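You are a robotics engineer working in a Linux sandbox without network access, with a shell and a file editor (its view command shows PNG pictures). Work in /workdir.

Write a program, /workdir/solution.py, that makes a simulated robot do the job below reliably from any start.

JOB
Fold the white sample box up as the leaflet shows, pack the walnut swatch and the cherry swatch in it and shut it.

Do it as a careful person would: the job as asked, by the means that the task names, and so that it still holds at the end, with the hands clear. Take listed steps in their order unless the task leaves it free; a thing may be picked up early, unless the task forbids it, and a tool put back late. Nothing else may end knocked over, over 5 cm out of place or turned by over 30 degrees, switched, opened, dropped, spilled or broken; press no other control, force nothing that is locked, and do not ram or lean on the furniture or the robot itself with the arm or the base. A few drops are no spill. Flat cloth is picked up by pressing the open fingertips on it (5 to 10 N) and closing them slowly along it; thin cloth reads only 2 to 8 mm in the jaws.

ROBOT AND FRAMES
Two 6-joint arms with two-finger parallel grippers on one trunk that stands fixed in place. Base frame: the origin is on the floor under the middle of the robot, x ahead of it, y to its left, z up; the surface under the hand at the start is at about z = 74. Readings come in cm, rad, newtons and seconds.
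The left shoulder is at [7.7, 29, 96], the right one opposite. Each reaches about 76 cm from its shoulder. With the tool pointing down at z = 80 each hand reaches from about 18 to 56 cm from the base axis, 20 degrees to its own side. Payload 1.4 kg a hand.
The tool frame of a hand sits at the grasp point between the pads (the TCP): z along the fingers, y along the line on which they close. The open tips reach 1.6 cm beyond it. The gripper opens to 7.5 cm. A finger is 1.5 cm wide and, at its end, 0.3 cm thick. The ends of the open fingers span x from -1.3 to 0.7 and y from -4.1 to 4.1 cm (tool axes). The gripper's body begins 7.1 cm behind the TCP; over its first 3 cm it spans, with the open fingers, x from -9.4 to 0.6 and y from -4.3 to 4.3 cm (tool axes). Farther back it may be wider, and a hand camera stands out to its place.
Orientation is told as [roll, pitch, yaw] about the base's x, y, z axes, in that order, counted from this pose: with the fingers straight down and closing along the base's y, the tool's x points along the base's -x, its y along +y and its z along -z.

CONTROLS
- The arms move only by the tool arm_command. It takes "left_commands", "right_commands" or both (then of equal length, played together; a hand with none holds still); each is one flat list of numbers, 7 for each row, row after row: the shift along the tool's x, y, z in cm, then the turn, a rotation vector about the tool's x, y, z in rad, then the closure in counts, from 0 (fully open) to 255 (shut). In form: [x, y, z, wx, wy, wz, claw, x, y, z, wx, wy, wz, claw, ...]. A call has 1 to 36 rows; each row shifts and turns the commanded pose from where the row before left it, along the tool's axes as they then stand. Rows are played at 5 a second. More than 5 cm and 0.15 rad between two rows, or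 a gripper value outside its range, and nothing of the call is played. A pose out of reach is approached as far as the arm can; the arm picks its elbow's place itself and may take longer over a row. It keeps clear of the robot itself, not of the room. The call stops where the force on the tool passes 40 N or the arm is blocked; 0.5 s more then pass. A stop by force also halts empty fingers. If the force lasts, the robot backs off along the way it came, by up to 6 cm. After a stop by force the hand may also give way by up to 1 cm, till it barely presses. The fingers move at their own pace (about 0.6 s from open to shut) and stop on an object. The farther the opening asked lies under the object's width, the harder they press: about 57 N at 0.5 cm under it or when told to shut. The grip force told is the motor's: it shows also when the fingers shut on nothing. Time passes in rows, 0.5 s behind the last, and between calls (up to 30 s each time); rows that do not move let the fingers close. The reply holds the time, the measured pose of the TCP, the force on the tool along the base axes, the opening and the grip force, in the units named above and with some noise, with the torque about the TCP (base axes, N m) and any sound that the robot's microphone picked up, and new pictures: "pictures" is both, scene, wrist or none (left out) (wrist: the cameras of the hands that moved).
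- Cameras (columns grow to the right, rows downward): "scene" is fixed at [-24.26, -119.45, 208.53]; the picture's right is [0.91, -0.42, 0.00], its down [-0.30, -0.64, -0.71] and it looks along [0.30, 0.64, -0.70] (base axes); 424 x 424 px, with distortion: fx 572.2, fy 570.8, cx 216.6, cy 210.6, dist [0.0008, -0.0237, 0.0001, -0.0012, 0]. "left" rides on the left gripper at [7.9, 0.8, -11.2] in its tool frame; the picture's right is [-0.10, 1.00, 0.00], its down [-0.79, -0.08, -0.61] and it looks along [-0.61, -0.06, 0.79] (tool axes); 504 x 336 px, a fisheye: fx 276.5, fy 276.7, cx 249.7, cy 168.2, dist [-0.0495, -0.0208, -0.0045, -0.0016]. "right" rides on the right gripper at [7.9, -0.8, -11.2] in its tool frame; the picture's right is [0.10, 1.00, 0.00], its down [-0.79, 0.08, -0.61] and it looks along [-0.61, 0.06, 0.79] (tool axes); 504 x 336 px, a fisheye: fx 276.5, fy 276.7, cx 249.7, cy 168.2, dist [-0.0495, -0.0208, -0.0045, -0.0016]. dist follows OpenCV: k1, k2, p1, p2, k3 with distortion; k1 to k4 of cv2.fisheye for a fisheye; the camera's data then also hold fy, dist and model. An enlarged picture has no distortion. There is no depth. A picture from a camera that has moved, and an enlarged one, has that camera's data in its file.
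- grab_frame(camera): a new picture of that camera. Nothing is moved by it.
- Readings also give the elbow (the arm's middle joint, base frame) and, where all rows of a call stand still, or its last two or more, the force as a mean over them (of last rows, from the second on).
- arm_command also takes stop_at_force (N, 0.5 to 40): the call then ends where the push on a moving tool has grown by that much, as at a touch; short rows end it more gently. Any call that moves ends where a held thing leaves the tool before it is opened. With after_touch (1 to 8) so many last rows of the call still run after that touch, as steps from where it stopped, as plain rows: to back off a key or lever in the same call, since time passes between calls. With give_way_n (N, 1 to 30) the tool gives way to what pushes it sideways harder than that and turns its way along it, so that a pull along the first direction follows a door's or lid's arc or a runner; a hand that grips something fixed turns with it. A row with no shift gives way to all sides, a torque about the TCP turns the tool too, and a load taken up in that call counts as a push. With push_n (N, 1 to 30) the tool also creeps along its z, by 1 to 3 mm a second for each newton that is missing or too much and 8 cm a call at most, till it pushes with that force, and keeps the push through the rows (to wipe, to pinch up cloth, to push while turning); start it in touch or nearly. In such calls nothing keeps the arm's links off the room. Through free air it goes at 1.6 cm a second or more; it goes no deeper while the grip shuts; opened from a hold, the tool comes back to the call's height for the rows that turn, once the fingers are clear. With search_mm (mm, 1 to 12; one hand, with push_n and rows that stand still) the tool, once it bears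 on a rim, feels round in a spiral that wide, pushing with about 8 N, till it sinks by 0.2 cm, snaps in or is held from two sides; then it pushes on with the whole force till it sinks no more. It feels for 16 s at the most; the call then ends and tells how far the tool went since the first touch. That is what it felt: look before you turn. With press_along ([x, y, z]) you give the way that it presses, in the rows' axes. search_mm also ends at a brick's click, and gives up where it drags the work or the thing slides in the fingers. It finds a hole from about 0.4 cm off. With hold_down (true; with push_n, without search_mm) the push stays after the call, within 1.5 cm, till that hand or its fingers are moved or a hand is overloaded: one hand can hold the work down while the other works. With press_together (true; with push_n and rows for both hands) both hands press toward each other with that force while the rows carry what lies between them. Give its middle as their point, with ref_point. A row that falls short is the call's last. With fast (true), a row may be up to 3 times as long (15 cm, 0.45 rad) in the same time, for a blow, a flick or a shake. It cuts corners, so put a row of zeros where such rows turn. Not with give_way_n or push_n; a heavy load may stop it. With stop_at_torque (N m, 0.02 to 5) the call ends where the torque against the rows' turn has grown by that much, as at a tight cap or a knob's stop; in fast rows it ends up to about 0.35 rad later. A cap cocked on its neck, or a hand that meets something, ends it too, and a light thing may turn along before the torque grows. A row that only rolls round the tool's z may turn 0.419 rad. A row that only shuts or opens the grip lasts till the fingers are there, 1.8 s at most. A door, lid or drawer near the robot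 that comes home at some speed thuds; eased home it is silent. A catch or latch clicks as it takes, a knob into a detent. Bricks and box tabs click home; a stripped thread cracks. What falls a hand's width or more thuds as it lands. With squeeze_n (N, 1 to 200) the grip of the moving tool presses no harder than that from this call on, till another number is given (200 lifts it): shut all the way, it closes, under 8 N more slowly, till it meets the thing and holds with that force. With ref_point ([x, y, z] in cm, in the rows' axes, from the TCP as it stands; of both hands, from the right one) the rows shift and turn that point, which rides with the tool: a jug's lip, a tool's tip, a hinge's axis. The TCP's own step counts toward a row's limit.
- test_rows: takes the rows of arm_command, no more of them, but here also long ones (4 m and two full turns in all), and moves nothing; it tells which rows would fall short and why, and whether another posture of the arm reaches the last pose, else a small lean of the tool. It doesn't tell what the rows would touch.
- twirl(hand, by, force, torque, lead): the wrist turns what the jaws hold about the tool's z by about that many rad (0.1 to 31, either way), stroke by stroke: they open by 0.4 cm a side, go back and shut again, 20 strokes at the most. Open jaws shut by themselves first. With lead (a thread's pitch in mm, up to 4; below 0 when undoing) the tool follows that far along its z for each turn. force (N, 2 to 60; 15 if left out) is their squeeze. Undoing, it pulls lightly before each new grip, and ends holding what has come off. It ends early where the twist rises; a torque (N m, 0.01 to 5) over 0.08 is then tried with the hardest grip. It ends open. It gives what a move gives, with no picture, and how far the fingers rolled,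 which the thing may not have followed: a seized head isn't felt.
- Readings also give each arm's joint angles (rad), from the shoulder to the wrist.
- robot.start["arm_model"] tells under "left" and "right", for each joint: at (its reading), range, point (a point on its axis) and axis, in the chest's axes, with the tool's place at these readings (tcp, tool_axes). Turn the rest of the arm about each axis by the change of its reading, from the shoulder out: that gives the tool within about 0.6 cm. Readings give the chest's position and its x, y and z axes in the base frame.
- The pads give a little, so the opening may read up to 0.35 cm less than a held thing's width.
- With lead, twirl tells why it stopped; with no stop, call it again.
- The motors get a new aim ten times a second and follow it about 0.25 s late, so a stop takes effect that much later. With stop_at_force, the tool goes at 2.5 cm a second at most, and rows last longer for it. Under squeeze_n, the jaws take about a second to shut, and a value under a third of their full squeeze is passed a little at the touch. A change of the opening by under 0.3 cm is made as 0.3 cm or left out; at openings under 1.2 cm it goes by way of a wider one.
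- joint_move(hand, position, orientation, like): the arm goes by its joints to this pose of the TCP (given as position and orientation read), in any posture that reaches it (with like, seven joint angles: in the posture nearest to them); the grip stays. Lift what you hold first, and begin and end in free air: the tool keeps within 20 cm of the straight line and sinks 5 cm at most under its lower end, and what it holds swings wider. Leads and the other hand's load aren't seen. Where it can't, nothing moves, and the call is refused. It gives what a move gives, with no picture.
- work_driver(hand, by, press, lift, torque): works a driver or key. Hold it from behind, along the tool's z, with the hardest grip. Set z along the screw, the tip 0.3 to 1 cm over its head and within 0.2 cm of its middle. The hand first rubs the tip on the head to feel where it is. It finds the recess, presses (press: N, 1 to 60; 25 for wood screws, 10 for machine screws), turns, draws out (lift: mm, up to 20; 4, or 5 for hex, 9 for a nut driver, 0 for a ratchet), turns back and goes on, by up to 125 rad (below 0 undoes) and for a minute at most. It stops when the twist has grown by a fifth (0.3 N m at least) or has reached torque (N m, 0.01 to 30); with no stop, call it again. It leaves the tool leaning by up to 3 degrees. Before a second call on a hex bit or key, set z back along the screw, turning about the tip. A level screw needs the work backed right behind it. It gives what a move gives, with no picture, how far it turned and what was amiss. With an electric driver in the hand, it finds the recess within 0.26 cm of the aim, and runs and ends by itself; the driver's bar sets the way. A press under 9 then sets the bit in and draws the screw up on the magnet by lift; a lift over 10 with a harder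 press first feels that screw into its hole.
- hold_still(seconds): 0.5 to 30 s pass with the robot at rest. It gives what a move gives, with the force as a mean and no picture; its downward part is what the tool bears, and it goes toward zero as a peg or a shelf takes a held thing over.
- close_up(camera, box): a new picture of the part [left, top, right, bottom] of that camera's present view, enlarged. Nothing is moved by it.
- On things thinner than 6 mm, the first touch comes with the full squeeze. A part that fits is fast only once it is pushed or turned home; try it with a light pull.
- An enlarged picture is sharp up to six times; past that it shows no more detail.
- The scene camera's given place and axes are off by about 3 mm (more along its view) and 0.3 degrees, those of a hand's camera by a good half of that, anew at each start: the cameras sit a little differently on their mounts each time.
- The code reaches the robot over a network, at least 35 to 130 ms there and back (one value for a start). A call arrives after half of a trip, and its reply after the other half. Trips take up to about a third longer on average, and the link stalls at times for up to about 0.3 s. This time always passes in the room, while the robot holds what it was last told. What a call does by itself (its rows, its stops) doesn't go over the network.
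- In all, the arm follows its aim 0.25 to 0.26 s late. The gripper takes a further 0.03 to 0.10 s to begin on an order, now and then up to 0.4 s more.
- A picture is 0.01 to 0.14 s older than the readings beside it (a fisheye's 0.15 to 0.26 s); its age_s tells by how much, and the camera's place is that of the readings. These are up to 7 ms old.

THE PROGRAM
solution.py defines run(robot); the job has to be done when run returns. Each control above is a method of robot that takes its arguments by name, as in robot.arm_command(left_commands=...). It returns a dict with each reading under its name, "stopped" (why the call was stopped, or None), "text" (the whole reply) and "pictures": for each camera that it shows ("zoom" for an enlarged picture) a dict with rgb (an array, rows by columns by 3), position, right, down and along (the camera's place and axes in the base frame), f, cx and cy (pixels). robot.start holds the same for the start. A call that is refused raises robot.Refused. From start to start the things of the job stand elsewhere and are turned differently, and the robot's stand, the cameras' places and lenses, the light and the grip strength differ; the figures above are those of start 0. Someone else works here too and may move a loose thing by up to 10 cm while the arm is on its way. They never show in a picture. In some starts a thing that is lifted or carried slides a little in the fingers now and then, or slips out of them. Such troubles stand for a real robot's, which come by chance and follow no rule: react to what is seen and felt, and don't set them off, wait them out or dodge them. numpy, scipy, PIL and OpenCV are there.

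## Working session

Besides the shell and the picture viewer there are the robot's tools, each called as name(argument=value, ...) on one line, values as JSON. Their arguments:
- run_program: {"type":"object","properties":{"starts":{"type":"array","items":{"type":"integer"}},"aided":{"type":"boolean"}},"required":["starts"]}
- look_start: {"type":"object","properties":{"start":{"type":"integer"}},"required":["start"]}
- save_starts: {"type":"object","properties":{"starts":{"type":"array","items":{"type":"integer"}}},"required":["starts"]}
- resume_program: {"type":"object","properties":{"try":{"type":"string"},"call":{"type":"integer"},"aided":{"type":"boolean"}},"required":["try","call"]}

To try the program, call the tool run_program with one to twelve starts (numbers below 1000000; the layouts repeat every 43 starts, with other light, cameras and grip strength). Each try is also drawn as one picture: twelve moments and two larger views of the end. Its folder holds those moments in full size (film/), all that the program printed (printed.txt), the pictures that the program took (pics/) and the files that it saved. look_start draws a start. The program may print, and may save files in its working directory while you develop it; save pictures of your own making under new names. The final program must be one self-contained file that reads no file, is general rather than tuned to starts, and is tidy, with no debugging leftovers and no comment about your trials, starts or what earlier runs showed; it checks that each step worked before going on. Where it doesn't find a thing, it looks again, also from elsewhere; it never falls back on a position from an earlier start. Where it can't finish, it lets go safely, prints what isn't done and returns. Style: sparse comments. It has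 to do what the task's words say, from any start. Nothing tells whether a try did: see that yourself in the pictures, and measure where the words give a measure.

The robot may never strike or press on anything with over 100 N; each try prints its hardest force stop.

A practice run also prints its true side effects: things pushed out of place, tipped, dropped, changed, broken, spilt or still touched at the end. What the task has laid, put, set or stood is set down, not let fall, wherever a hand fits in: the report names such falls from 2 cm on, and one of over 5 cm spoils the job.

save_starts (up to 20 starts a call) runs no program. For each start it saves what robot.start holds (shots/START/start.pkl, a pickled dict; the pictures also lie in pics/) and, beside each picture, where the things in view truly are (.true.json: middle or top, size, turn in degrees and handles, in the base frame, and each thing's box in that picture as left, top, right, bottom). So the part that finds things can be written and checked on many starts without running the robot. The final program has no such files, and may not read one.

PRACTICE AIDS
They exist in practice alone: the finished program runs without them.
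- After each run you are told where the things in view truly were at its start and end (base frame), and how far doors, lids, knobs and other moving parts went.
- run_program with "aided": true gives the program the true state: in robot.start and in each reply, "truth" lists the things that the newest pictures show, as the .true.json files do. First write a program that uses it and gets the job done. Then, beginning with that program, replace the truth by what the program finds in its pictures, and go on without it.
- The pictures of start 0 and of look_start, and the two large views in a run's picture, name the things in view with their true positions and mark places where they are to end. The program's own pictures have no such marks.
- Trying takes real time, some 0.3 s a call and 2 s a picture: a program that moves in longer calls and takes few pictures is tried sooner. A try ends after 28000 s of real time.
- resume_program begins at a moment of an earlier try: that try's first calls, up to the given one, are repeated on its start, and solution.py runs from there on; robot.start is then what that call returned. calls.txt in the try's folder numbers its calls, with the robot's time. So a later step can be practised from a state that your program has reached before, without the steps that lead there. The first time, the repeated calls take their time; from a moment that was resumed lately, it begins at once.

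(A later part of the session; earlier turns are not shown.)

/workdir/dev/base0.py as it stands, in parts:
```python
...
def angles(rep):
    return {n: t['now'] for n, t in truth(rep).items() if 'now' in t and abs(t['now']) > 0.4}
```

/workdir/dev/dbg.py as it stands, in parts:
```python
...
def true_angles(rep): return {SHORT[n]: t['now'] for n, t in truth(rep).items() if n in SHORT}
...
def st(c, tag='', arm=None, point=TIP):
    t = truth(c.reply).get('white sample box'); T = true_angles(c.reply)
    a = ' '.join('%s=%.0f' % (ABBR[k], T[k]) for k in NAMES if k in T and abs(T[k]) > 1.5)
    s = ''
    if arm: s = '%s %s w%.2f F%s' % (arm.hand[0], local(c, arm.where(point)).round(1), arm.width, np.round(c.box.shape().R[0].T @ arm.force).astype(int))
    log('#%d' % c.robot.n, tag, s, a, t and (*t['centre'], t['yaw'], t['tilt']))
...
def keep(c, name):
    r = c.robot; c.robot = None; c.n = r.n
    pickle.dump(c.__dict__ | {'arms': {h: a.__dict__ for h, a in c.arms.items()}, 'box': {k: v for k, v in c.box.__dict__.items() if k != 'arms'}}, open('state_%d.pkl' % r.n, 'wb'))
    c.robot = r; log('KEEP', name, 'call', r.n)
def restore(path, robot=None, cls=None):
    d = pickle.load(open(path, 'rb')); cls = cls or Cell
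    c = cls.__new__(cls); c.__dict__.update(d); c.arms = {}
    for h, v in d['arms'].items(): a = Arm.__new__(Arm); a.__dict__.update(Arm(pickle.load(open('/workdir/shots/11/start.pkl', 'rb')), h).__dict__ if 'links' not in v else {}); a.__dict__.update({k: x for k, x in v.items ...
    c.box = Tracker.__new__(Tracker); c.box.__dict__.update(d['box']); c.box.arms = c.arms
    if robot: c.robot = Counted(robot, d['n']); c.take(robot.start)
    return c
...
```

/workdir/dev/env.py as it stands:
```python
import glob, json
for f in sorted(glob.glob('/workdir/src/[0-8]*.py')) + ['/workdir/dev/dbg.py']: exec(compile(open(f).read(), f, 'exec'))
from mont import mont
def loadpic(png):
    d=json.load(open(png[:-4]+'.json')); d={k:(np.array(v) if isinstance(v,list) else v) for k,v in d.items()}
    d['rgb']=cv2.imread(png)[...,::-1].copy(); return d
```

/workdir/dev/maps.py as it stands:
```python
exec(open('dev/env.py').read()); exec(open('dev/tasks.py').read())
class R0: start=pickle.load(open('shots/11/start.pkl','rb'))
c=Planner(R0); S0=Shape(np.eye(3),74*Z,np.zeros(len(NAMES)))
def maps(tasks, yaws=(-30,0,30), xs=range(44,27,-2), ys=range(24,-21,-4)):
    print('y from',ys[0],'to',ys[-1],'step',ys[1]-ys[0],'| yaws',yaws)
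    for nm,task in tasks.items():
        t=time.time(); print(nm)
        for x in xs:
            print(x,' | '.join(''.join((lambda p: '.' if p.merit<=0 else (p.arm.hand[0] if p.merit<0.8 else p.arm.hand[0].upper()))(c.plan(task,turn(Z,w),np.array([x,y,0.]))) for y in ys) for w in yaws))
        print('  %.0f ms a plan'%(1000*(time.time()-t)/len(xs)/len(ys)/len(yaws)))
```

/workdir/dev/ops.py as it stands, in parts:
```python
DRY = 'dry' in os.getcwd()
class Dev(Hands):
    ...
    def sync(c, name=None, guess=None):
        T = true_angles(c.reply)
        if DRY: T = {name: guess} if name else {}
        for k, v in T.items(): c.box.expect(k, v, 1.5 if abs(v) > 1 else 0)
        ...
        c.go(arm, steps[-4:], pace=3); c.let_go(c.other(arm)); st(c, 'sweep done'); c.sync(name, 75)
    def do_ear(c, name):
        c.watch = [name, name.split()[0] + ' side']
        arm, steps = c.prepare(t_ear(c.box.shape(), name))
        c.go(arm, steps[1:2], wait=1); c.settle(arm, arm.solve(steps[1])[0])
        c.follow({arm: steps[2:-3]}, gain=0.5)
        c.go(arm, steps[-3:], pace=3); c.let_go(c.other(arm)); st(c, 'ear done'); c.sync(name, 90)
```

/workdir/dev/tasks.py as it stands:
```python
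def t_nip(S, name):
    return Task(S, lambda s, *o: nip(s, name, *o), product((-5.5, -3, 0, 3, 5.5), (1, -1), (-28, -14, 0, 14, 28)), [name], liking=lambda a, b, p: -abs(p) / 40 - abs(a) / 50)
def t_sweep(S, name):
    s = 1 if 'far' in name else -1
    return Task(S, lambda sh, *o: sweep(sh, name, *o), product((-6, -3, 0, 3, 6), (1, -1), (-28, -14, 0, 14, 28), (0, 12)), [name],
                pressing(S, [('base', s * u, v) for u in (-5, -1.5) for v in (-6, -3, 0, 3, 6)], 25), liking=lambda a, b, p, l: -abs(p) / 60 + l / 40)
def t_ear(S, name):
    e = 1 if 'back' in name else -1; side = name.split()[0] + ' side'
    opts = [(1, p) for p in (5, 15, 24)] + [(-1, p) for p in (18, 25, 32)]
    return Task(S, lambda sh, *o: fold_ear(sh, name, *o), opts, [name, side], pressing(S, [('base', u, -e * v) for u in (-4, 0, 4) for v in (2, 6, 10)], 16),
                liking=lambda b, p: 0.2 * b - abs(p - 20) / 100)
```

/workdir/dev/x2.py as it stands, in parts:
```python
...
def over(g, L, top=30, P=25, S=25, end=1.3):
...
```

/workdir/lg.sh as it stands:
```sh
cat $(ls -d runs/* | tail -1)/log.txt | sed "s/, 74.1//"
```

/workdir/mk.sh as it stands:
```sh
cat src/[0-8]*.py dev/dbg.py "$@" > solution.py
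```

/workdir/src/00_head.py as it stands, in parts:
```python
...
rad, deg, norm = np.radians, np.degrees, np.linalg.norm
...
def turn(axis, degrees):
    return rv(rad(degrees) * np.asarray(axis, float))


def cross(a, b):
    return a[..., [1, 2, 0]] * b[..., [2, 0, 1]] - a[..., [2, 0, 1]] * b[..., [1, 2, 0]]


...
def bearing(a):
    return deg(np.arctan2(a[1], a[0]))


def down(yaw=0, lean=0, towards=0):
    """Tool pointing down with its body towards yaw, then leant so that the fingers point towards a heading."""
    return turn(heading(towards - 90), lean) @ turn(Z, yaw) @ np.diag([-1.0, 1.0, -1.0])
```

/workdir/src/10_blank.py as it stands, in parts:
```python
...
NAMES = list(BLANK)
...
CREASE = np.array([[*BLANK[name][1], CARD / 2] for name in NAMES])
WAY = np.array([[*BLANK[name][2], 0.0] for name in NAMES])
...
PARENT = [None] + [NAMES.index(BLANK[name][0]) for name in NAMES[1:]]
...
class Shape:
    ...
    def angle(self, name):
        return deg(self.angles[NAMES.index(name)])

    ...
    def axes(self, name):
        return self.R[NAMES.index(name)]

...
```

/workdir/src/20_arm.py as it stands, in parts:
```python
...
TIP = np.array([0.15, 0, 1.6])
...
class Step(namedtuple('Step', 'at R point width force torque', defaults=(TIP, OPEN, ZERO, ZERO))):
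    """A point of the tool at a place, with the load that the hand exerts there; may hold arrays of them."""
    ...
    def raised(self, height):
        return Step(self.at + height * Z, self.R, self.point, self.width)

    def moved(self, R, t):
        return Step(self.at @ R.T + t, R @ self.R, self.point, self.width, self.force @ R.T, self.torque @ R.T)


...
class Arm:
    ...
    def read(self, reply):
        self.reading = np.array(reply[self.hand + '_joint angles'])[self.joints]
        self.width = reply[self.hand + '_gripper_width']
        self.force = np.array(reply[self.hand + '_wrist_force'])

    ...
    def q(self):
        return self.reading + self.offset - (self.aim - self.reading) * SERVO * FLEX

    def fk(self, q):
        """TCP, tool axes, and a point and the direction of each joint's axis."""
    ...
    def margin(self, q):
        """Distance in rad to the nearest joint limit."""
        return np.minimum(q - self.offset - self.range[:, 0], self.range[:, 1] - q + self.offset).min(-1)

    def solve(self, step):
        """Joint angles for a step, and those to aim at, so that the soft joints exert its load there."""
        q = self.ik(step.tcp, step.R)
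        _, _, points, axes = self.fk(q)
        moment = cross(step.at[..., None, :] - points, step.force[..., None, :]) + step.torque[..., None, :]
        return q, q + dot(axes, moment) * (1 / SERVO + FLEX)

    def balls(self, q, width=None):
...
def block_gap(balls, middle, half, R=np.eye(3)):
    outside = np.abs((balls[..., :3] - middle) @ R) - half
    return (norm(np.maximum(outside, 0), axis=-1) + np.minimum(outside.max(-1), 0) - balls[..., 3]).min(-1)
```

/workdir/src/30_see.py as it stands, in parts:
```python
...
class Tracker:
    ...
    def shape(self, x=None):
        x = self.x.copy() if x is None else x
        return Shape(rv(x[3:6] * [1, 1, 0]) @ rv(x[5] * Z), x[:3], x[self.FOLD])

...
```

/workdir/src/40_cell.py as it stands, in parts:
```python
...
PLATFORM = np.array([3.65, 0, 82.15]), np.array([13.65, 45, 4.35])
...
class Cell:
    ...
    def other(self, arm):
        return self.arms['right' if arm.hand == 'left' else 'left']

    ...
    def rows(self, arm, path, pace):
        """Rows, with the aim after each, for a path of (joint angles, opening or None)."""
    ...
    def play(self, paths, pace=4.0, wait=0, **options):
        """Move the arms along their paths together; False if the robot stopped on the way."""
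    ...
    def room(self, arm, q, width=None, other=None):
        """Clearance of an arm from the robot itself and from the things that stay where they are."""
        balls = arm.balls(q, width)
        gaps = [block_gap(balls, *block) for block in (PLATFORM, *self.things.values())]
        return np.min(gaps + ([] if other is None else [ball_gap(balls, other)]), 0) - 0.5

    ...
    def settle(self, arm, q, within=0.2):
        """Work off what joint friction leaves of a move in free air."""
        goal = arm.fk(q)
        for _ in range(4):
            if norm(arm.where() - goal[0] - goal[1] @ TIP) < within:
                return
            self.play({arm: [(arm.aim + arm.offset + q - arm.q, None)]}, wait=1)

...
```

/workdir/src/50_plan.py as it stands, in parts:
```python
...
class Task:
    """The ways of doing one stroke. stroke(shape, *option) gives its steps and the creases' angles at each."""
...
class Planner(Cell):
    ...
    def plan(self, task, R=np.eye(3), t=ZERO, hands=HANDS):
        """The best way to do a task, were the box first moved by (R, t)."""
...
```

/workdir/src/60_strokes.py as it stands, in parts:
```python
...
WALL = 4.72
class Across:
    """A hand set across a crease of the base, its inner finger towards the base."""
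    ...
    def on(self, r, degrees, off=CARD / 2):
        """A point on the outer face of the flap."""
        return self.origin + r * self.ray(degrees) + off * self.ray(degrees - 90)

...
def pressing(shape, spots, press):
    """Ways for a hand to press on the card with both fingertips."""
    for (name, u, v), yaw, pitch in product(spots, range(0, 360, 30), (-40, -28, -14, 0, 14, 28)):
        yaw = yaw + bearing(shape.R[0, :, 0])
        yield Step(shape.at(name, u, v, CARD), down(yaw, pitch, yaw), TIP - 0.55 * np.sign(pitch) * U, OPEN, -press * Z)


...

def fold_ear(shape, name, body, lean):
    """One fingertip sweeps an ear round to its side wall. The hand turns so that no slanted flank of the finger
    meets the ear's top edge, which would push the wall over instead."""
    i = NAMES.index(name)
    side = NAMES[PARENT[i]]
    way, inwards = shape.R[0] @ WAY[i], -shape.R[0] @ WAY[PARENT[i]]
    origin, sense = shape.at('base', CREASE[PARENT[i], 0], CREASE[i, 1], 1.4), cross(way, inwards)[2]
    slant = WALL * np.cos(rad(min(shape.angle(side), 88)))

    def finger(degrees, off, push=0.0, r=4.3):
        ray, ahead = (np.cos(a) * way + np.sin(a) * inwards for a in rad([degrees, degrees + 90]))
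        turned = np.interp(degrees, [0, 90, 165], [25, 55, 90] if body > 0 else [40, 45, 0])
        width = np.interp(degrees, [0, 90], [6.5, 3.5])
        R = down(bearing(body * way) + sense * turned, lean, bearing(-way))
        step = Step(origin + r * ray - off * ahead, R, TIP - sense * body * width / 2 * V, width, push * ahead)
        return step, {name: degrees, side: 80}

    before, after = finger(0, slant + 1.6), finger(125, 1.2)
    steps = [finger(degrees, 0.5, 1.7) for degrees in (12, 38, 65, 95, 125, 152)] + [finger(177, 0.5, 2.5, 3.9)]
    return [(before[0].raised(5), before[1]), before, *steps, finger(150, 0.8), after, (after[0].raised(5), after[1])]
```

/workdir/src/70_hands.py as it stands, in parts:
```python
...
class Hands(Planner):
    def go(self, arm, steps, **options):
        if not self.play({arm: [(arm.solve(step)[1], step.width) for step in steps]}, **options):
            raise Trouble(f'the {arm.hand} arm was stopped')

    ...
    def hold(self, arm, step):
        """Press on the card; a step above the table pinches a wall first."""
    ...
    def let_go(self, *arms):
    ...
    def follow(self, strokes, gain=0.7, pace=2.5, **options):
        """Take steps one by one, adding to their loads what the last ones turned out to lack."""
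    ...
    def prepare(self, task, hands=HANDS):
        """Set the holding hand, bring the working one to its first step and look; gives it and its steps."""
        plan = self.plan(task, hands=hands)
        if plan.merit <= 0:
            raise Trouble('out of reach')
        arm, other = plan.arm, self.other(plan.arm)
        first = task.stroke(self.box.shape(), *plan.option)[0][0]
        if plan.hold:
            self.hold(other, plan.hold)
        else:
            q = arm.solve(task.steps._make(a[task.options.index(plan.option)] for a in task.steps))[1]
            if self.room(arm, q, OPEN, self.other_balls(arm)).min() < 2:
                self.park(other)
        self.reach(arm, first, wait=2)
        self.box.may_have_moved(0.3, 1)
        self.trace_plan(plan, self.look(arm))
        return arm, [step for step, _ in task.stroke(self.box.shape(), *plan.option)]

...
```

resume_program(try="035_start11", call=135, aided=true)

```text
start 11: the program ran to its end; ended at 304 s after 61 calls; force stops 0; side effects: none; picture: runs/037_start11/film.png
truly, at the start (base frame, cm): white sample box middle [41.9, 12.7, 74.1], turned -3.0 degrees; walnut swatch middle [37.3, -25.7, 74.8], turned -38.0 degrees; white sample box inside top [41.9, 12.9, 74.3], turned -3.0 degrees; cherry swatch middle [58.8, -20.7, 74.8], turned 63.0 degrees; white sample box left side middle [29.9, 13.2, 74.1], turned to 0.0 degrees (shut 90.0, open 0.0); white sample box left front ear middle [29.5, 2.5, 74.1], turned to -0.0 degrees (shut 90.0, open 0.0); white sample box left back ear middle [30.4, 23.7, 74.1], turned to 0.0 degrees (shut 90.0, open 0.0); white sample box front wall middle [41.5, 2.2, 74.1], turned to -0.0 degrees (shut 90.0, open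 0.0); white sample box back wall middle [42.4, 23.2, 74.1], turned to -0.0 degrees (shut 90.0, open 0.0); white sample box wall top middle [41.3, -0.5, 74.1], turned to -0.0 degrees (shut 90.0, open 0.0); white sample box inner wall middle [41.2, -3.2, 74.1], turned to 0.0 degrees (shut 90.0, open 0.0); white sample box left lid wing middle [31.9, 34.0, 74.1], turned to 0.0 degrees (shut 90.0, open 0.0); white sample box right side middle [53.9, 12.1, 74.1], turned to 0.0 degrees (shut 90.0, open 0.0); white sample box lid middle [42.8, 33.2, 74.1], turned to 0.0 degrees (shut 90.0, open 0.0); white sample box right front ear middle [53.4, 1.4, 74.1], turned to -0.0 degrees (shut 90.0, open 0.0); white sample box right back ear middle [54.4, 22.6, 74.1], turned to 0.0 degrees (shut 90.0, open 0.0)
truly, at the end (base frame, cm): white sample box middle [39.4, 6.2, 74.1], turned -2.0 degrees; walnut swatch middle [37.3, -25.7, 74.8], turned -38.0 degrees; white sample box inside top [39.4, 6.4, 74.3], turned -2.0 degrees; cherry swatch middle [58.8, -20.7, 74.8], turned 63.0 degrees; white sample box back wall middle [39.7, 16.7, 74.2], turned to 0.0 degrees (shut 90.0, open 0.0); white sample box left front ear middle [27.6, -3.5, 76.5], turned to -39.6 degrees (shut 90.0, open 0.0); white sample box right back ear middle [50.3, 16.3, 76.4], turned to -14.1 degrees (shut 90.0, open 0.0); white sample box left side middle [29.7, 6.5, 76.5], turned to 89.0 degrees (shut 90.0, open 0.0); white sample box right side middle [49.3, 5.9, 76.5], turned to 83.7 degrees (shut 90.0, open 0.0); white sample box front wall middle [39.1, -4.3, 74.2], turned to 0.0 degrees (shut 90.0, open 0.0); white sample box wall top middle [39.1, -7.0, 74.2], turned to 0.1 degrees (shut 90.0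, open 0.0); white sample box lid middle [40.0, 26.7, 74.2], turned to -0.0 degrees (shut 90.0, open 0.0); white sample box left back ear middle [28.4, 16.4, 76.5], turned to -38.7 degrees (shut 90.0, open 0.0); white sample box inner wall middle [39.0, -9.7, 74.2], turned to 0.1 degrees (shut 90.0, open 0.0); white sample box right lid wing middle [51.0, 26.7, 74.2], turned to 0.2 degrees (shut 90.0, open 0.0); white sample box right front ear middle [49.7, -4.8, 76.4], turned to -14.1 degrees (shut 90.0, open 0.0)
truly, parts that move: white sample box left side turns from 90 (shut) to 0 (open) degrees: 0 at the start, 0 to 161.3 on the way, 89 at the end; white sample box left front ear turns from 90 (shut) to 0 (open) degrees: -0 at the start, -78.8 to -0 on the way, -39.6 at the end; white sample box left back ear turns from 90 (shut) to 0 (open) degrees: 0 at the start, -78.8 to 0 on the way, -38.7 at the end; white sample box front wall turns from 90 (shut) to 0 (open) degrees: -0 at the start, -0 to -0 on the way, 0 at the end; white sample box back wall turns from 90 (shut) to 0 (open) degrees: -0 at the start, -0 to 0.1 on the way, 0 at the end; white sample box wall top turns from 90 (shut) to 0 (open) degrees: -0 at the start, -0.1 to 0.1 on the way, 0.1 at the end; white sample box inner wall turns from 90 (shut) to 0 (open) degrees: 0 at the start, 0 to 0.1 on the way, 0.1 at the end; white sample box left lid wing turns from 90 (shut) to 0 (open) degrees: 0 at the start, 0 to 0.3 on the way, 0.3 at the end
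```

```bash
cd /workdir && sh lg.sh
```

```text
#135 start  FS=72 NS=71 (39.4, 6.2, -2.0, 0)
  plan left (6, -1, 0, 12) merit 0.30 (array([-5., -6.,  0.]), 58, -14) look 0.83 [39.12  5.6 ] -2.2
    l at [10.3  6.2  2.9] lag [ 0.5 -0.2  0.4] F [-0.  0.  2.] ff [-1.  0.  0.] w5.0 FS=76 FFE=-1 FBE=0 (39.4, 6.2, -2.0)
    l at [9.2 6.2 3.1] lag [ 1.1 -0.2  0.5] F [-2.  0.  2.] ff [-4. -0.  1.] w5.0 FS=97 FFE=-1 FBE=0 (39.4, 6.2, -2.0)
    l at [8.6 6.2 3. ] lag [ 1.2 -0.2  0.6] F [-2.  0.  2.] ff [-5. -0.  0.] w5.0 FS=109 FFE=-1 FBE=0 (39.4, 6.2, -2.0)
    l at [8.6 6.1 3.2] lag [ 0.8 -0.1  0.3] F [-2. -0.  1.] ff [-5.  0. -1.] w5.0 FS=108 FFE=-1 FBE=0 (39.4, 6.2, -2.0)
    l at [8.6 6.2 3.3] lag [ 0.4 -0.2  0.2] F [-2. -0.  1.] ff [-5. -0. -1.] w5.0 FS=108 FFE=-1 FBE=0 (39.4, 6.2, -2.0)
    l at [8.6 6.1 3.4] lag [-0.1 -0.1  0. ] F [-2. -0. -0.] ff [-5. -0. -2.] w5.0 FS=108 FFE=-1 FBE=0 (39.4, 6.2, -2.0)
    l at [8.5 6.1 3.3] lag [-0.4 -0.1 -0.1] F [-2. -1. -1.] ff [-4. -0. -2.] w5.0 FS=110 FFE=-1 FBE=0 (39.4, 6.2, -2.0)
    l at [8.2 6.1 3.2] lag [-0.4 -0.1 -0.2] F [-2. -1. -1.] ff [-4. -0. -3.] w5.0 FS=115 FFE=-1 FBE=0 (39.4, 6.2, -2.0)
    l at [8.  6.  2.9] lag [-0.6 -0.  -0.2] F [-2. -1. -1.] ff [-4.  0. -3.] w5.0 FS=121 FFE=-1 FBE=0 (39.4, 6.2, -2.0)
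    l at [7.8 6.  2.8] lag [-0.8 -0.  -0.4] F [-2. -1. -3.] ff [-3.  0. -4.] w5.0 FS=125 FFE=-1 FBE=0 (39.4, 6.2, -2.0)
    l at [7.5 6.  2.4] lag [-0.9 -0.  -0. ] F [-2. -1. -7.] ff [-2.  0. -9.] w5.0 FS=136 FFE=-3 FBE=-3 (39.4, 6.2, -2.0)
    l at [7.4 6.  2.2] lag [-1.  -0.  -0.2] F [ -3.  -1. -11.] ff [ -3.   0. -13.] w5.0 FS=138 FFE=-7 FBE=-7 (39.4, 6.2, -2.0)
    l at [7.2 6.1 2. ] lag [-1.  -0.1 -0.3] F [ -3.  -1. -15.] ff [ -2.   0. -17.] w5.0 FS=142 FFE=-14 FBE=-14 (39.4, 6.2, -2.0)
    l at [7.1 6.1 1.9] lag [-1.  -0.1 -0.6] F [ -3.  -1. -19.] ff [ -1.  -0. -21.] w5.0 FS=144 FFE=-21 FBE=-21 (39.4, 6.2, -2.0)
    l at [7.  6.  1.7] lag [-0.9  0.  -0.7] F [ -3.  -2. -23.] ff [ -1.  -0. -25.] w5.0 FS=148 FFE=-31 FBE=-31 (39.4, 6.2, -2.0)
#165 sweep done  FS=84 FFE=-14 FBE=-14 NS=71 (39.4, 6.2, -2.0, 0)
KEEP far side call 165
#167 later  FS=84 FFE=-14 FBE=-14 NS=71 (39.4, 6.2, -2.0, 0)
  plan right (-6, 1, 14, 12) merit 0.57 (array([5., 6., 0.]), -2, -14) look 0.85 [39.2   5.68] -2.0
    r at [-11.2  -6.    3.4] lag [ 0.1 -0.  -0.2] F [ 1.  0. -1.] ff [ 1. -0.  0.] w5.0 NS=71 NFE=-1 NBE=-1 (39.4, 6.2, -2.0)
    r at [-9.9 -5.9  3.6] lag [-0.6 -0.1 -0.2] F [2. 0. 0.] ff [4. 0. 1.] w5.0 NS=90 NFE=-1 NBE=-1 (39.4, 6.2, -2.0)
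    r at [-9.2 -6.   3.7] lag [-0.8 -0.  -0.1] F [3. 0. 0.] ff [ 5. -0.  0.] w5.0 NS=102 NFE=-1 NBE=-1 (39.4, 6.2, -2.0)
    r at [-9.1 -5.9  3.7] lag [-0.5 -0.1 -0.1] F [ 2.  0. -0.] ff [ 5. -0. -0.] w5.0 NS=104 NFE=-1 NBE=-1 (39.4, 6.2, -2.0)
    r at [-9.  -5.9  3.6] lag [-0.1 -0.1 -0.1] F [ 2.  0. -1.] ff [ 5.  0. -1.] w5.0 NS=104 NFE=-1 NBE=-1 (39.4, 6.2, -2.0)
    r at [-8.7 -5.9  3.5] lag [ 0.  -0.1 -0.1] F [ 2.  0. -2.] ff [ 5. -0. -2.] w5.0 NS=111 NFE=-1 NBE=-1 (39.4, 6.2, -2.0)
    r at [-8.3 -5.8  3.5] lag [ 0.1 -0.2 -0.2] F [ 2.  0. -4.] ff [ 4. -0. -2.] w5.0 NS=117 NFE=-1 NBE=-1 (39.4, 6.2, -2.0)
    r at [-8.1 -5.9  2.9] lag [ 0.3 -0.1  0.1] F [ 2.  0. -4.] ff [ 4.  0. -3.] w5.0 NS=124 NFE=-1 NBE=-1 (39.4, 6.2, -2.0)
    r at [-7.8 -5.9  2.7] lag [ 0.4 -0.1  0. ] F [ 3.  0. -5.] ff [ 4.  0. -3.] w5.0 NS=132 NFE=-1 NBE=-1 (39.4, 6.2, -2.0)
    r at [-7.6 -5.8  2.6] lag [ 0.5 -0.2 -0.2] F [ 3.  0. -7.] ff [ 3.  0. -4.] w5.0 NS=135 NFE=-1 NBE=-1 (39.4, 6.2, -2.0)
    r at [-7.5 -5.8  2.5] lag [ 0.8 -0.2 -0.1] F [  3.   0. -13.] ff [ 2.  0. -9.] w5.0 NS=138 NFE=-6 NBE=-6 (39.4, 6.2, -2.0)
    r at [-7.4 -5.8  2.3] lag [ 0.9 -0.2 -0.3] F [  4.   0. -18.] ff [  3.  -0. -13.] w5.0 NS=143 NFE=-16 NBE=-16 (39.4, 6.2, -2.0)
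    r at [-7.3 -5.6  2.1] lag [ 1.  -0.4 -0.4] F [  5.   0. -24.] ff [  2.  -0. -17.] w5.0 NS=148 NFE=-28 NBE=-28 (39.4, 6.2, -2.0)
    r at [-7.1 -5.6  1.7] lag [ 1.  -0.4 -0.4] F [  5.   0. -29.] ff [  1.   0. -21.] w5.0 NS=155 NFE=-54 NBE=-54 (39.4, 6.2, -2.0)
    r at [-7.2 -6.   0.9] lag [ 1.2 -0.   0.2] F [  6.  -1. -31.] ff [  1.  -0. -25.] w5.0 NS=161 NFE=-79 NBE=-79 (39.4, 6.2, -2.0)
#194 sweep done  FS=84 FFE=-14 FBE=-14 NS=89 NFE=-40 NBE=-39 (39.4, 6.2, -2.0, 0)
KEEP near side call 194
#196 later  FS=84 FFE=-14 FBE=-14 NS=89 NFE=-40 NBE=-39 (39.4, 6.2, -2.0, 0)
```

```bash
cd /workdir
python3 - <<'E'
s=open('src/60_strokes.py').read()
a=s.index('def fold_ear')
s=s[:a]+'''def fold_ear(shape, name, body, lean):
    """One fingertip sweeps an ear round to its side wall. The hand turns so that no slanted flank of the finger
    meets the ear's top edge, which would push the wall over instead. Last it sets the wall upright again."""
    i = NAMES.index(name)
    side, first = NAMES[PARENT[i]], min(shape.angle(name), 0)
    way, inwards = shape.R[0] @ WAY[i], -shape.R[0] @ WAY[PARENT[i]]
    origin, sense = shape.at('base', CREASE[PARENT[i], 0], CREASE[i, 1], 1.4), cross(way, inwards)[2]
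    slant = WALL * np.cos(rad(min(shape.angle(side), 88)))

    def finger(degrees, off, push=0.0, r=4.3):
        ray, ahead = (np.cos(a) * way + np.sin(a) * inwards for a in rad([degrees, degrees + 90]))
        turned = np.interp(degrees, [-45, 0, 90, 165], [-10, 25, 55, 90] if body > 0 else [0, 40, 45, 0])
        width = np.interp(degrees, [0, 90], [6.5, 3.5])
        R = down(bearing(body * way) + sense * turned, lean, bearing(-way))
        step = Step(origin + r * ray - off * ahead, R, TIP - sense * body * width / 2 * V, width, push * ahead)
        return step, {name: degrees, side: 86}

    def wall(outside, height, push=0.0):
        R, at = down(bearing(body * way), lean, bearing(-way)), origin - 2 * way - outside * inwards + height * Z
        return Step(at, R, TIP - sense * body * 2.5 * V, 5.0, push * inwards), {name: 90, side: 86}

    before, after = finger(first, slant + 1.6), finger(125, 1.2)
    steps = [finger(degrees, 0.5, 1.7) for degrees in (first * 0.7 + 10, 30 + first / 3, 60, 95, 125, 152)]
    steps += [finger(175, 0.5, 2.0, 3.9), finger(150, 0.8), after, (after[0].raised(5), after[1])]
    steps += [wall(2.2, 5), wall(2.2, 2), wall(0.1, 2, 2.0), wall(1.5, 2), wall(1.5, 5.5)]
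    return [(before[0].raised(5), before[1]), before, *steps]


'''
open('src/60_strokes.py','w').write(s)
s=open('dev/ops.py').read()
a=s.index('    def do_ear')
s=s[:a]+'''    def do_ear(c, name, tidy):
        c.watch = [name, name.split()[0] + ' side']
        arm, steps = c.prepare(t_ear(c.box.shape(), name))
        c.go(arm, steps[1:2], wait=1); c.settle(arm, arm.solve(steps[1])[0])
        c.follow({arm: steps[2:9]}, gain=0.5)
        c.go(arm, steps[9:12], pace=3); st(c, 'ear')
        if tidy:
            c.go(arm, steps[12:14], pace=3); c.follow({arm: steps[14:15] * 2}); c.go(arm, steps[15:], pace=3)
        c.let_go(c.other(arm)); st(c, 'ear done'); c.sync(name, 90)
'''
open('dev/ops.py','w').write(s)
E
cat > dev/e19.py <<'E'
def run(robot):
    c = restore('/workdir/runs/037_start11/state_194.pkl', robot, Dev); st(c, 'start')
    for name in ('near back ear', 'far back ear', 'near front ear', 'far front ear'):
        c.do_ear(name, 'front' in name); keep(c, name); assert c.box.angle(name) > 60
E
sh mk.sh dev/tasks.py dev/ops.py dev/e19.py; python3 - 037_start11/state_194.pkl < dev/dry.py; grep plan /tmp/dry/log.txt
```

```text
50
lines;
  plan left (1, 24) merit 1.39 (array([ -4., -10.,   0.]), -2, 0) look 0.00 [39.2   5.68] -2.0
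  plan left (-1, 18) merit 1.50 (array([ -4., -10.,   0.]), -62, 0) look 0.00 [39.2   5.68] -2.0
  plan right (-1, 18) merit 1.50 (array([ 4., 10.,  0.]), -32, 0) look 0.00 [39.2   5.68] -2.0
  plan right (-1, 18) merit 1.50 (array([-4., 10.,  0.]), 58, 0) look 0.00 [39.2   5.68] -2.0
```

resume_program(try="037_start11", call=194, aided=true)

```text
start 11: the program ran to its end; ended at 423 s after 83 calls; force stops 0; side effects: none; picture: runs/038_start11/film.png
truly, at the start (base frame, cm): white sample box middle [41.9, 12.7, 74.1], turned -3.0 degrees; walnut swatch middle [37.3, -25.7, 74.8], turned -38.0 degrees; white sample box inside top [41.9, 12.9, 74.3], turned -3.0 degrees; cherry swatch middle [58.8, -20.7, 74.8], turned 63.0 degrees; white sample box left side middle [29.9, 13.2, 74.1], turned to 0.0 degrees (shut 90.0, open 0.0); white sample box left front ear middle [29.5, 2.5, 74.1], turned to -0.0 degrees (shut 90.0, open 0.0); white sample box left back ear middle [30.4, 23.7, 74.1], turned to 0.0 degrees (shut 90.0, open 0.0); white sample box front wall middle [41.5, 2.2, 74.1], turned to -0.0 degrees (shut 90.0, open 0.0); white sample box back wall middle [42.4, 23.2, 74.1], turned to -0.0 degrees (shut 90.0, open 0.0); white sample box wall top middle [41.3, -0.5, 74.1], turned to -0.0 degrees (shut 90.0, open 0.0); white sample box inner wall middle [41.2, -3.2, 74.1], turned to 0.0 degrees (shut 90.0, open 0.0); white sample box left lid wing middle [31.9, 34.0, 74.1], turned to 0.0 degrees (shut 90.0, open 0.0); white sample box right side middle [53.9, 12.1, 74.1], turned to 0.0 degrees (shut 90.0, open 0.0); white sample box lid middle [42.8, 33.2, 74.1], turned to 0.0 degrees (shut 90.0, open 0.0); white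 sample box right front ear middle [53.4, 1.4, 74.1], turned to -0.0 degrees (shut 90.0, open 0.0); white sample box right back ear middle [54.4, 22.6, 74.1], turned to 0.0 degrees (shut 90.0, open 0.0)
truly, at the end (base frame, cm): white sample box middle [39.2, 6.2, 74.1], turned -1.0 degrees; walnut swatch middle [37.3, -25.7, 74.8], turned -38.0 degrees; white sample box inside top [39.2, 6.4, 74.3], turned -1.0 degrees; cherry swatch middle [58.8, -20.7, 74.8], turned 63.0 degrees; white sample box left back ear middle [32.4, 14.2, 76.5], turned to 89.0 degrees (shut 90.0, open 0.0); white sample box right front ear middle [46.0, -1.8, 76.8], turned to 90.2 degrees (shut 90.0, open 0.0); white sample box back wall middle [39.5, 16.7, 74.2], turned to 0.1 degrees (shut 90.0, open 0.0); white sample box right side middle [49.1, 5.9, 76.5], turned to 84.2 degrees (shut 90.0, open 0.0); white sample box front wall middle [39.0, -4.3, 74.2], turned to 0.0 degrees (shut 90.0, open 0.0); white sample box left side middle [29.6, 6.4, 76.5], turned to 89.7 degrees (shut 90.0, open 0.0); white sample box lid middle [39.8, 26.7, 74.2], turned to -0.1 degrees (shut 90.0, open 0.0); white sample box right back ear middle [46.7, 13.8, 76.7], turned to 91.1 degrees (shut 90.0, open 0.0); white sample box wall top middle [38.9, -7.0, 74.2], turned to -0.2 degrees (shut 90.0, open 0.0); white sample box left lid wing middle [28.8, 27.3, 74.2], turned to 0.2 degrees (shut 90.0, open 0.0); white sample box inner wall middle [38.8, -9.7, 74.2], turned to 0.2 degrees (shut 90.0, open 0.0); white sample box left front ear middle [32.3, -1.4, 76.5], turned to 91.1 degrees (shut 90.0, open 0.0)
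truly, parts that move: white sample box left side turns from 90 (shut) to 0 (open) degrees: 0 at the start, 0 to 161.3 on the way, 89.7 at the end; white sample box left front ear turns from 90 (shut) to 0 (open) degrees: -0 at the start, -78.8 to 172 on the way, 91.1 at the end; white sample box left back ear turns from 90 (shut) to 0 (open) degrees: 0 at the start, -78.8 to 172 on the way, 89 at the end; white sample box front wall turns from 90 (shut) to 0 (open) degrees: -0 at the start, -0 to 0.8 on the way, 0 at the end; white sample box back wall turns from 90 (shut) to 0 (open) degrees: -0 at the start, -0.8 to 1.2 on the way, 0.1 at the end; white sample box wall top turns from 90 (shut) to 0 (open) degrees: -0 at the start, -0.2 to 0.1 on the way, -0.2 at the end; white sample box inner wall turns from 90 (shut) to 0 (open) degrees: 0 at the start, 0 to 0.3 on the way, 0.2 at the end; white sample box left lid wing turns from 90 (shut) to 0 (open) degrees: 0 at the start, 0 to 0.3 on the way, 0.2 at the end
```

```bash
cd /workdir && sh lg.sh
```

```text
#194 start  FS=84 FFE=-14 FBE=-14 NS=89 NFE=-40 NBE=-39 (39.4, 6.2, -2.0, 0)
  plan left (1, 24) merit 1.39 (array([ -4., -10.,   0.]), -2, 0) look 0.77 [39.2   5.56] -2.3
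    l at [-10.4  11.7   1.6] lag [-1.   0.1 -0.2] F [0. 2. 2.] ff [2. 0. 0.] w6.5 NBE=-3 NS=89 (39.4, 6.2, -2.0)
    l at [-8.3 12.1  1.7] lag [-0.5  0.  -0.3] F [ 0. -0. -0.] ff [ 2. -0.  0.] w6.1 NBE=22 NS=89 (39.4, 6.2, -2.0)
    l at [-6.5 10.3  1.5] lag [ 0.3  0.1 -0.1] F [ 0. -1. -1.] ff [ 1. -1.  0.] w4.5 NBE=57 NS=89 (39.4, 6.2, -2.0)
    l at [-6.   7.8  1.6] lag [ 0.7  0.1 -0.2] F [-0. -1. -2.] ff [-0. -2.  0.] w3.5 NBE=97 NS=89 (39.4, 6.2, -2.0)
    l at [-7.   5.6  1.3] lag [1.1 0.1 0.1] F [-0. -0. -0.] ff [-1. -1.  0.] w3.5 NBE=136 NS=89 (39.4, 6.2, -2.0)
    l at [-8.   4.6  1. ] lag [ 0.8 -0.3  0.4] F [-0. -0. -1.] ff [-2. -1.  0.] w3.5 NBE=160 NS=86 (39.4, 6.2, -2.0)
    l at [-8.7  4.2  1.4] lag [-0.1 -0.2  0. ] F [-1. -0. -1.] ff [-2. -0.  0.] w3.5 NBE=172 NS=83 (39.4, 6.2, -2.0)
#211 ear  FS=84 FFE=-14 FBE=-14 NS=83 NFE=-40 NBE=93 (39.4, 6.2, -2.0, 0)
#212 ear done  FS=84 FFE=-14 FBE=-14 NS=83 NFE=-40 NBE=89 (39.4, 6.2, 74.2, -2.0, 0)
KEEP near back ear call 212
  plan left (-1, 18) merit 1.50 (array([ -4., -10.,   0.]), -62, 0) look 0.79 [39.16  5.65] -2.2
    l at [ 9.6 11.9  0.8] lag [0.5 0.2 0.6] F [-1. -0.  2.] ff [-2. -0.  0.] w6.5 FBE=3 FS=84 (39.3, 6.2, -1.0)
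    l at [ 7.6 11.7  1. ] lag [0.7 0.2 0.4] F [-1. -0.  1.] ff [-2. -1.  0.] w5.6 FBE=28 FS=83 (39.3, 6.2, -1.0)
    l at [ 6.1 10.4  1.3] lag [0.1 0.  0.1] F [-0. -1.  2.] ff [-1. -1.  0.] w4.5 FBE=57 FS=82 (39.3, 6.2, -1.0)
    l at [5.7 8.  1.6] lag [-0.4 -0.1 -0.2] F [ 0. -1.  2.] ff [ 0. -2.  0.] w3.5 FBE=121 FS=82 (39.3, 6.2, -1.0)
    l at [6.5 5.3 1.8] lag [-0.7  0.4 -0.4] F [ 0. -1.  1.] ff [ 1. -1.  0.] w3.5 FBE=154 FS=77 (39.3, 6.2, -1.0)
    l at [8.2 4.1 2.3] lag [-1.   0.1 -0.9] F [ 1. -0. -1.] ff [ 2. -1.  0.] w3.5 FBE=165 FS=73 (39.3, 6.2, -1.0)
    l at [9.  4.2 2.2] lag [-0.2 -0.2 -0.8] F [ 2. -0. -3.] ff [ 2. -0.  0.] w3.5 FBE=172 FS=72 (39.3, 6.2, -1.0)
#230 ear  FS=72 FFE=-14 FBE=93 NS=84 NFE=-40 NBE=89 (39.3, 6.2, -1.0, 0)
#231 ear done  FS=72 FFE=-14 FBE=91 NS=84 NFE=-40 NBE=89 (39.3, 6.2, 74.2, -1.0, 0)
KEEP far back ear call 231
  plan right (-1, 18) merit 1.50 (array([ 4., 10.,  0.]), -32, 0) look 0.86 [39.09  5.76] -1.5
    r at [-10.9 -11.5   1.2] lag [-0.6 -0.2  0.2] F [ 1. -0.  1.] ff [ 2. -1.  0.] w6.5 NFE=-6 NS=84 (39.3, 6.2, -1.0)
    r at [ -8.6 -11.7   1.3] lag [-0.3 -0.4  0.1] F [ 0. -0.  3.] ff [2. 0. 0.] w6.1 NFE=22 NS=84 (39.3, 6.2, -1.0)
    r at [-6.6 -9.9  2. ] lag [ 0.4 -0.5 -0.6] F [ 1.  1. -1.] ff [1. 1. 0.] w4.5 NFE=63 NS=84 (39.3, 6.2, -1.0)
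    r at [-5.9 -8.2  1.7] lag [ 0.5  0.3 -0.3] F [ 0.  1. -1.] ff [-0.  2.  0.] w3.5 NFE=109 NS=92 (39.3, 6.2, -1.0)
    r at [-6.4 -5.9  1.6] lag [ 0.6  0.1 -0.2] F [ 0.  1. -2.] ff [-1.  1.  0.] w3.5 NFE=154 NS=92 (39.3, 6.2, -1.0)
    r at [-7.8 -4.4  1.3] lag [0.6 0.1 0.1] F [-0.  0. -1.] ff [-2.  1.  0.] w3.5 NFE=163 NS=83 (39.3, 6.2, -1.0)
    r at [-9.  -4.2  1. ] lag [0.2 0.2 0.4] F [-1. -0. -1.] ff [-2.  0.  0.] w3.5 NFE=172 NS=79 (39.3, 6.2, -1.0)
#247 ear  FS=72 FFE=-14 FBE=91 NS=77 NFE=94 NBE=89 (39.3, 6.2, -1.0, 0)
    r at [-9.6 -5.5  3.8] lag [-0.1 -0.3 -0.4] F [ 2.  0. -1.] ff [ 2. -0.  0.] w5.0 NFE=91 NS=92 (39.3, 6.2, -1.0)
    r at [-9.6 -5.5  3.8] lag [-0.2 -0.3 -0.4] F [ 2.  0. -2.] ff [ 2. -0.  0.] w5.0 NFE=91 NS=92 (39.3, 6.2, -1.0)
#252 ear done  FS=72 FBE=91 NS=90 NFE=91 NBE=89 (39.3, 6.2, 74.2, -1.0, 0)
KEEP near front ear call 252
  plan right (-1, 18) merit 1.50 (array([-4., 10.,  0.]), 58, 0) look 0.77 [39.01  5.64] -1.5
    r at [  9.4 -12.5   0.5] lag [0.7 0.3 0.9] F [-1.  0.  2.] ff [-2. -0.  0.] w6.5 FFE=9 FS=73 (39.3, 6.2, -1.0)
    r at [  7.2 -11.5   0.9] lag [ 1.1 -0.4  0.5] F [-1.  0.  3.] ff [-2.  1.  0.] w5.6 FFE=31 FS=76 (39.2, 6.2, -1.0)
    r at [  6.1 -10.2   1.3] lag [ 0.1 -0.2  0.1] F [0. 1. 1.] ff [-1.  1.  0.] w4.5 FFE=56 FS=76 (39.2, 6.2, -1.0)
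    r at [ 6.  -7.5  2.2] lag [-0.7 -0.4 -0.8] F [ 1.  1. -0.] ff [0. 2. 0.] w3.5 FFE=115 FS=76 (39.2, 6.2, -1.0)
    r at [ 7.3 -5.3  2.7] lag [-1.4 -0.5 -1.3] F [ 1.  1. -2.] ff [1. 1. 0.] w3.5 FFE=150 FS=75 (39.2, 6.2, -1.0)
    r at [ 8.1 -4.1  2.2] lag [-1.  -0.2 -0.8] F [ 0.  0. -1.] ff [2. 1. 0.] w3.5 FFE=164 FS=75 (39.2, 6.2, -1.0)
    r at [ 9.1 -4.   1.9] lag [-0.3  0.  -0.5] F [ 1.  0. -2.] ff [2. 0. 0.] w3.5 FFE=172 FS=71 (39.2, 6.2, -1.0)
#272 ear  FS=71 FFE=102 FBE=91 NS=90 NFE=91 NBE=89 (39.2, 6.2, -1.0, 0)
    r at [ 9.4 -5.9  2.7] lag [0.3 0.1 0.7] F [-1.  0.  1.] ff [-2.  0.  0.] w5.1 FFE=90 FS=92 (39.2, 6.2, -1.0)
    r at [ 9.4 -6.   2.8] lag [0.4 0.2 0.6] F [-1. -0.  2.] ff [-2.  0.  0.] w5.1 FFE=90 FS=92 (39.2, 6.2, -1.0)
#277 ear done  FS=84 FFE=90 FBE=91 NS=90 NFE=91 NBE=89 (39.2, 6.2, -1.0, 0)
KEEP far front ear call 277
```

```bash
cd /workdir
cat >> src/60_strokes.py <<'E'
def on_inner(shape, along, front, top, inner, inset):
    """A point on the outer face of the inner wall, the way into that face, and the creases' angles."""
    folds = {'front': front, 'top': top, 'inner': inner}
    folded = shape.folded(folds)
    return folded.at('inner', along, -17.88 + inset, 0), folded.axes('inner')[:, 2], folds


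def raise_front(shape, along, body, pitch):
    """The outer pad lifts the front flap by its edge, stands it against the ears and bends its top over."""
    hand, lean = Across(shape, 'front', along, body, pitch), 4

    def lifting(degrees, grip, lift, depth=0.0, away=0.0):
        bend = min(degrees / 2, 6)
        at, _, folds = on_inner(shape, along, degrees - bend, bend, bend, 0)
        force = lift * hand.ray(degrees + 90) - grip * hand.ray(degrees)
        width = np.interp(degrees, [20, 80], [6.5, 4.5])
        return hand.step(hand.OUTER, at - depth * Z + away * hand.out, width, -lean, force), folds

    def bending(front, top, inner, push, off=0.0):
        at, into, folds = on_inner(shape, along, front, top, inner, 1.2)
        return hand.step(hand.OUTER, at - off * into, 4.5, -lean, push * into), folds

    near, gripping = lifting(0, 0, 0, away=0.8), lifting(0, 7, 0)
    steps = [(near[0].raised(h), {}) for h in (2.5, 0.7)]
    steps += [(s._replace(force=s.force - 4 * Z), {}) for s in (near[0], lifting(0, 0, 0, away=-0.3)[0], gripping[0])]
    steps += [lifting(*s) for s in ((5, 7, 1), (14, 7, 2.2), (26, 6, 2.2), (40, 4, 2.2, 0.2), (55, 1.5, 2.2, 0.8),
                                    (70, 0, 2.2, 1.3), (85, 0, 2.2, 1.3))]
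    steps += [bending(*s) for s in ((92, 10, 8, 3), (94, 30, 10, 5), (94, 55, 11, 5), (94, 78, 12, 5))]
    after = bending(48, 38, 0, 0, 0.6)
    return steps + [bending(80, 50, 5, 1.5), bending(62, 42, 0, 0.5), after, (after[0].raised(3), after[1])]


def roll_front(shape, along, body, pitch):
    """The inner finger rolls the flap over the ears and down; the outer one follows and backs the front wall."""
    hand = Across(shape, 'front', along, body, pitch)
    first = [shape.angle(name) for name in ('front', 'top', 'inner')]

    def rolling(front, top, inner, push, off, width=6.0, lean=15, back=0.0):
        at, into, folds = on_inner(shape, along, front, top, inner, 1.2)
        return hand.step(hand.INNER, at - off * into, width, -lean, push * into - back * hand.out), folds

    before = rolling(*first, 0, 1.6)
    steps = [(before[0].raised(3), before[1]), before, rolling(70, first[1] + 5, first[2] + 3, 1.5, 0.3)]
    steps += [rolling(*s) for s in ((88, 55, 8, 3, 0.2), (94, 72, 11, 5, 0.1, 5.5), (93, 88, 16, 5.5, 0, 4.6, 15, 2),
                                    (93, 90, 32, 6, 0, 4.2, 12, 5), (93, 90, 50, 6, 0, 3.6, 8, 7))]
    shut = hand.step(0, hand.on(2.2, 90, -0.4), 1.0), {'front': 90, 'top': 90, 'inner': 90}
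    return steps + [shut, (shut[0]._replace(width=3.5), shut[1]), (shut[0]._replace(width=3.5).raised(4.5), shut[1])]


E
cat >> dev/tasks.py <<'E'
FRONT = ['front', 'top', 'inner']
def t_raise(S):
    return Task(S, raise_front, product((-2.2, 0, 2.2), (1, -1), (-28, -14, 0, 14, 28)), FRONT, pressing(S, [('base', u, v) for u in (-4, 0, 4) for v in (2, 4, 5.5)], 25), liking=lambda a, b, p: -abs(p) / 60 - abs(a) / 20)
def t_roll(S):
    return Task(S, roll_front, product((-2.2, 0, 2.2), (1, -1), (-28, -14, 0, 14, 28)), FRONT + ['near front ear', 'far front ear'], pressing(S, [('base', u, v) for u in (-4, 0, 4) for v in (2, 4, 5.5)], 25), liking=lambda a, b, p: -abs(p) / 60 - abs(a) / 20)
E
cat >> dev/ops.py <<'E'
    def do_raise(c):
        c.watch = FRONT + ['near front ear', 'far front ear', 'near side', 'far side']
        arm, steps = c.prepare(t_raise(c.box.shape()))
        c.go(arm, steps[1:2], wait=1); c.settle(arm, arm.solve(steps[1])[0])
        c.go(arm, steps[2:5], pace=2); st(c, 'gripping', arm, steps[4].point)
        c.go(arm, steps[5:9], pace=3); st(c, 'lifted', arm, steps[8].point); assert DRY or true_angles(c.reply)['front'] > 15
        c.follow({arm: steps[9:-4]}, gain=0.5)
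        c.go(arm, steps[-4:], pace=3); st(c, 'raise done'); c.sync('front', 50)
        if DRY: c.sync('top', 40)
    def do_roll(c):
        c.watch = FRONT + ['near front ear', 'far front ear', 'near side', 'far side']
        arm, steps = c.prepare(t_roll(c.box.shape()))
        c.go(arm, steps[1:2], wait=1); c.settle(arm, arm.solve(steps[1])[0])
        c.follow({arm: steps[2:-3]}, gain=0.5)
        c.play({arm: [(arm.solve(steps[-3])[1], 0)]}, wait=4, squeeze_n=25); st(c, 'pinched', arm)
        c.go(arm, steps[-2:-1], wait=1, squeeze_n=200); st(c, 'opened', arm)
        c.go(arm, steps[-1:], pace=3); c.let_go(c.other(arm)); st(c, 'roll done'); c.sync('front', 90)
E
python3 - <<'E'
s=open('src/70_hands.py').read()
s=s.replace("""        if plan.hold:
            self.hold(other, plan.hold)
""","""        kept = other.holding and plan.hold and all(np.allclose(a, b, atol=0.4) for a, b in zip(other.holding, plan.hold))
        self.let_go(arm, *([] if kept else [other]))
        if kept:
            pass
        elif plan.hold:
            self.hold(other, plan.hold)
""")
open('src/70_hands.py','w').write(s)
E
cat > dev/e20.py <<'E'
def run(robot):
    c = restore('/workdir/runs/038_start11/state_277.pkl', robot, Dev); st(c, 'start')
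    c.do_raise(); keep(c, 'raised')
    c.do_roll(); keep(c, 'rolled')
E
sh mk.sh dev/tasks.py dev/ops.py dev/e20.py; python3 - 038_start11/state_277.pkl < dev/dry.py; grep plan /tmp/dry/log.txt
python3 - <<'E'
exec(open('dev/maps.py').read())
up={'near side':90,'far side':90,'near front ear':90,'far front ear':90,'near back ear':90,'far back ear':90}
S=S0.folded(up)
maps({'raise':t_raise(S),'roll':t_roll(S.folded({'front':52,'top':42,'inner':2}))},yaws=(-30,0,30),xs=range(44,29,-3),ys=range(24,-21,-5))
E
```

```text
2
lines;
y from 24 to -16 step -5 | yaws (-30, 0, 30)
raise
44 ....rrr.. | ......... | .........
41 ...rrrrr. | ......... | .........
38 ..rrrrrr. | ......... | .........
35 ..rrrrrr. | ......... | .........
32 ..rrrrrrr | ......... | .........
  80 ms a plan
roll
44 ..rRRRR.. | .RRRrRRr. | .RRRRRRr.
41 ..RRRRRR. | .RRRRRRRr | RRRRRRRr.
38 .rRRRRRR. | rRrRRRRRr | RRRRrrrrr
35 .RRRRRRRR | RRRRRRRRr | RRRrrrrrr
32 rRRRRRRRR | rrrrrRRRR | RRRrrrrr.
  30 ms a planTraceback (most recent call last):
  File "<stdin>", line 35, in <module>
  File "/workdir/solution.py", line 1212, in run
    c.do_raise(); keep(c, 'raised')
    ~~~~~~~~~~^^
  File "/workdir/solution.py", line 1195, in do_raise
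    arm, steps = c.prepare(t_raise(c.box.shape()))
                 ~~~~~~~~~^^^^^^^^^^^^^^^^^^^^^^^^
  File "/workdir/solution.py", line 978, in prepare
    raise Trouble('out of reach')
<run_path>.Trouble: out of reach
```

```bash
cd /workdir && cat >> dev/maps.py <<'E'
def why(task, x, y, yaw, top=6):
    R, t = turn(Z, yaw), np.array([x, y, 0.]); rows = []
    for arm in c.arms.values():
        steps = task.steps.moved(R, t); q, aim = arm.solve(steps)
        m = 10 * np.minimum(arm.margin(q), arm.margin(aim)) - 0.3
        (p, Rr), (to, To) = arm.fk(q)[:2], arm.fk(aim)[:2]
        tw = np.arccos(np.minimum((np.sum(Rr * To, (2, 3)) - 1) / 2, 1)); sn = 8 * (1 - np.maximum(norm(to - p, axis=2) / 11.5, tw / 0.35))
        pl = np.minimum(block_gap(arm.balls(q, steps.width), *PLATFORM), block_gap(arm.balls(aim, steps.width), *PLATFORM)) - 0.5
        for i, o in enumerate(task.options):
            k = m[i].argmin(); lim = np.minimum(np.minimum(q[i, k], aim[i, k]) - arm.range[:, 0], arm.range[:, 1] - np.maximum(q[i, k], aim[i, k])).argmin()
            rows.append((min(task.room[i], m[i].min(), sn[i].min(), pl[i].min()), arm.hand, o, 'card %.1f joint %.1f (step %d j%d) strain %.1f (%d) platform %.1f' % (task.room[i], m[i].min(), k, lim, sn[i].min(), sn[i].argmin(), pl[i].min())))
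    for r in sorted(rows, key=lambda r: -r[0])[:top]: print('%.2f' % r[0], *r[1:])
    print('plan', c.plan(task, R, t).merit, 'holds', task.holds and len(task.holds.at))
UP={'near side':90,'far side':90,'near front ear':90,'far front ear':90,'near back ear':90,'far back ear':90}
E
python3 - <<'E'
exec(open('dev/maps.py').read())
S=S0.folded(UP)
why(t_raise(S),39,6,0,12)
E
```

```text
2.52 right (0, -1, 14) card 2.5 joint 7.2 (step 13 j3) strain 3.6 (6) platform 5.6
2.47 right (2.2, -1, 28) card 2.5 joint 9.0 (step 2 j2) strain 3.3 (6) platform 5.1
2.12 right (-2.2, -1, 14) card 2.1 joint 7.5 (step 13 j3) strain 3.5 (6) platform 3.5
2.12 right (-2.2, -1, 0) card 2.1 joint 4.3 (step 13 j3) strain 3.9 (6) platform 7.4
2.07 right (2.2, -1, 14) card 2.1 joint 6.7 (step 13 j3) strain 3.6 (6) platform 7.8
2.00 right (0, -1, 28) card 2.0 joint 8.2 (step 2 j2) strain 3.2 (6) platform 3.0
1.89 left (0, -1, 14) card 2.5 joint 2.0 (step 0 j2) strain 1.9 (4) platform 5.6
1.81 left (-2.2, -1, 14) card 2.1 joint 3.7 (step 0 j2) strain 1.8 (4) platform 3.3
1.62 right (0, -1, 0) card 1.6 joint 3.6 (step 13 j3) strain 4.0 (6) platform 9.6
1.35 left (2.2, -1, 28) card 2.5 joint 5.1 (step 0 j2) strain 1.4 (4) platform 5.0
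1.30 left (0, -1, 28) card 2.0 joint 6.1 (step 0 j2) strain 1.3 (4) platform 2.8
1.14 right (2.2, -1, 0) card 1.1 joint 1.5 (step 14 j2) strain 4.1 (6) platform 11.8
plan -1 holds 62
```

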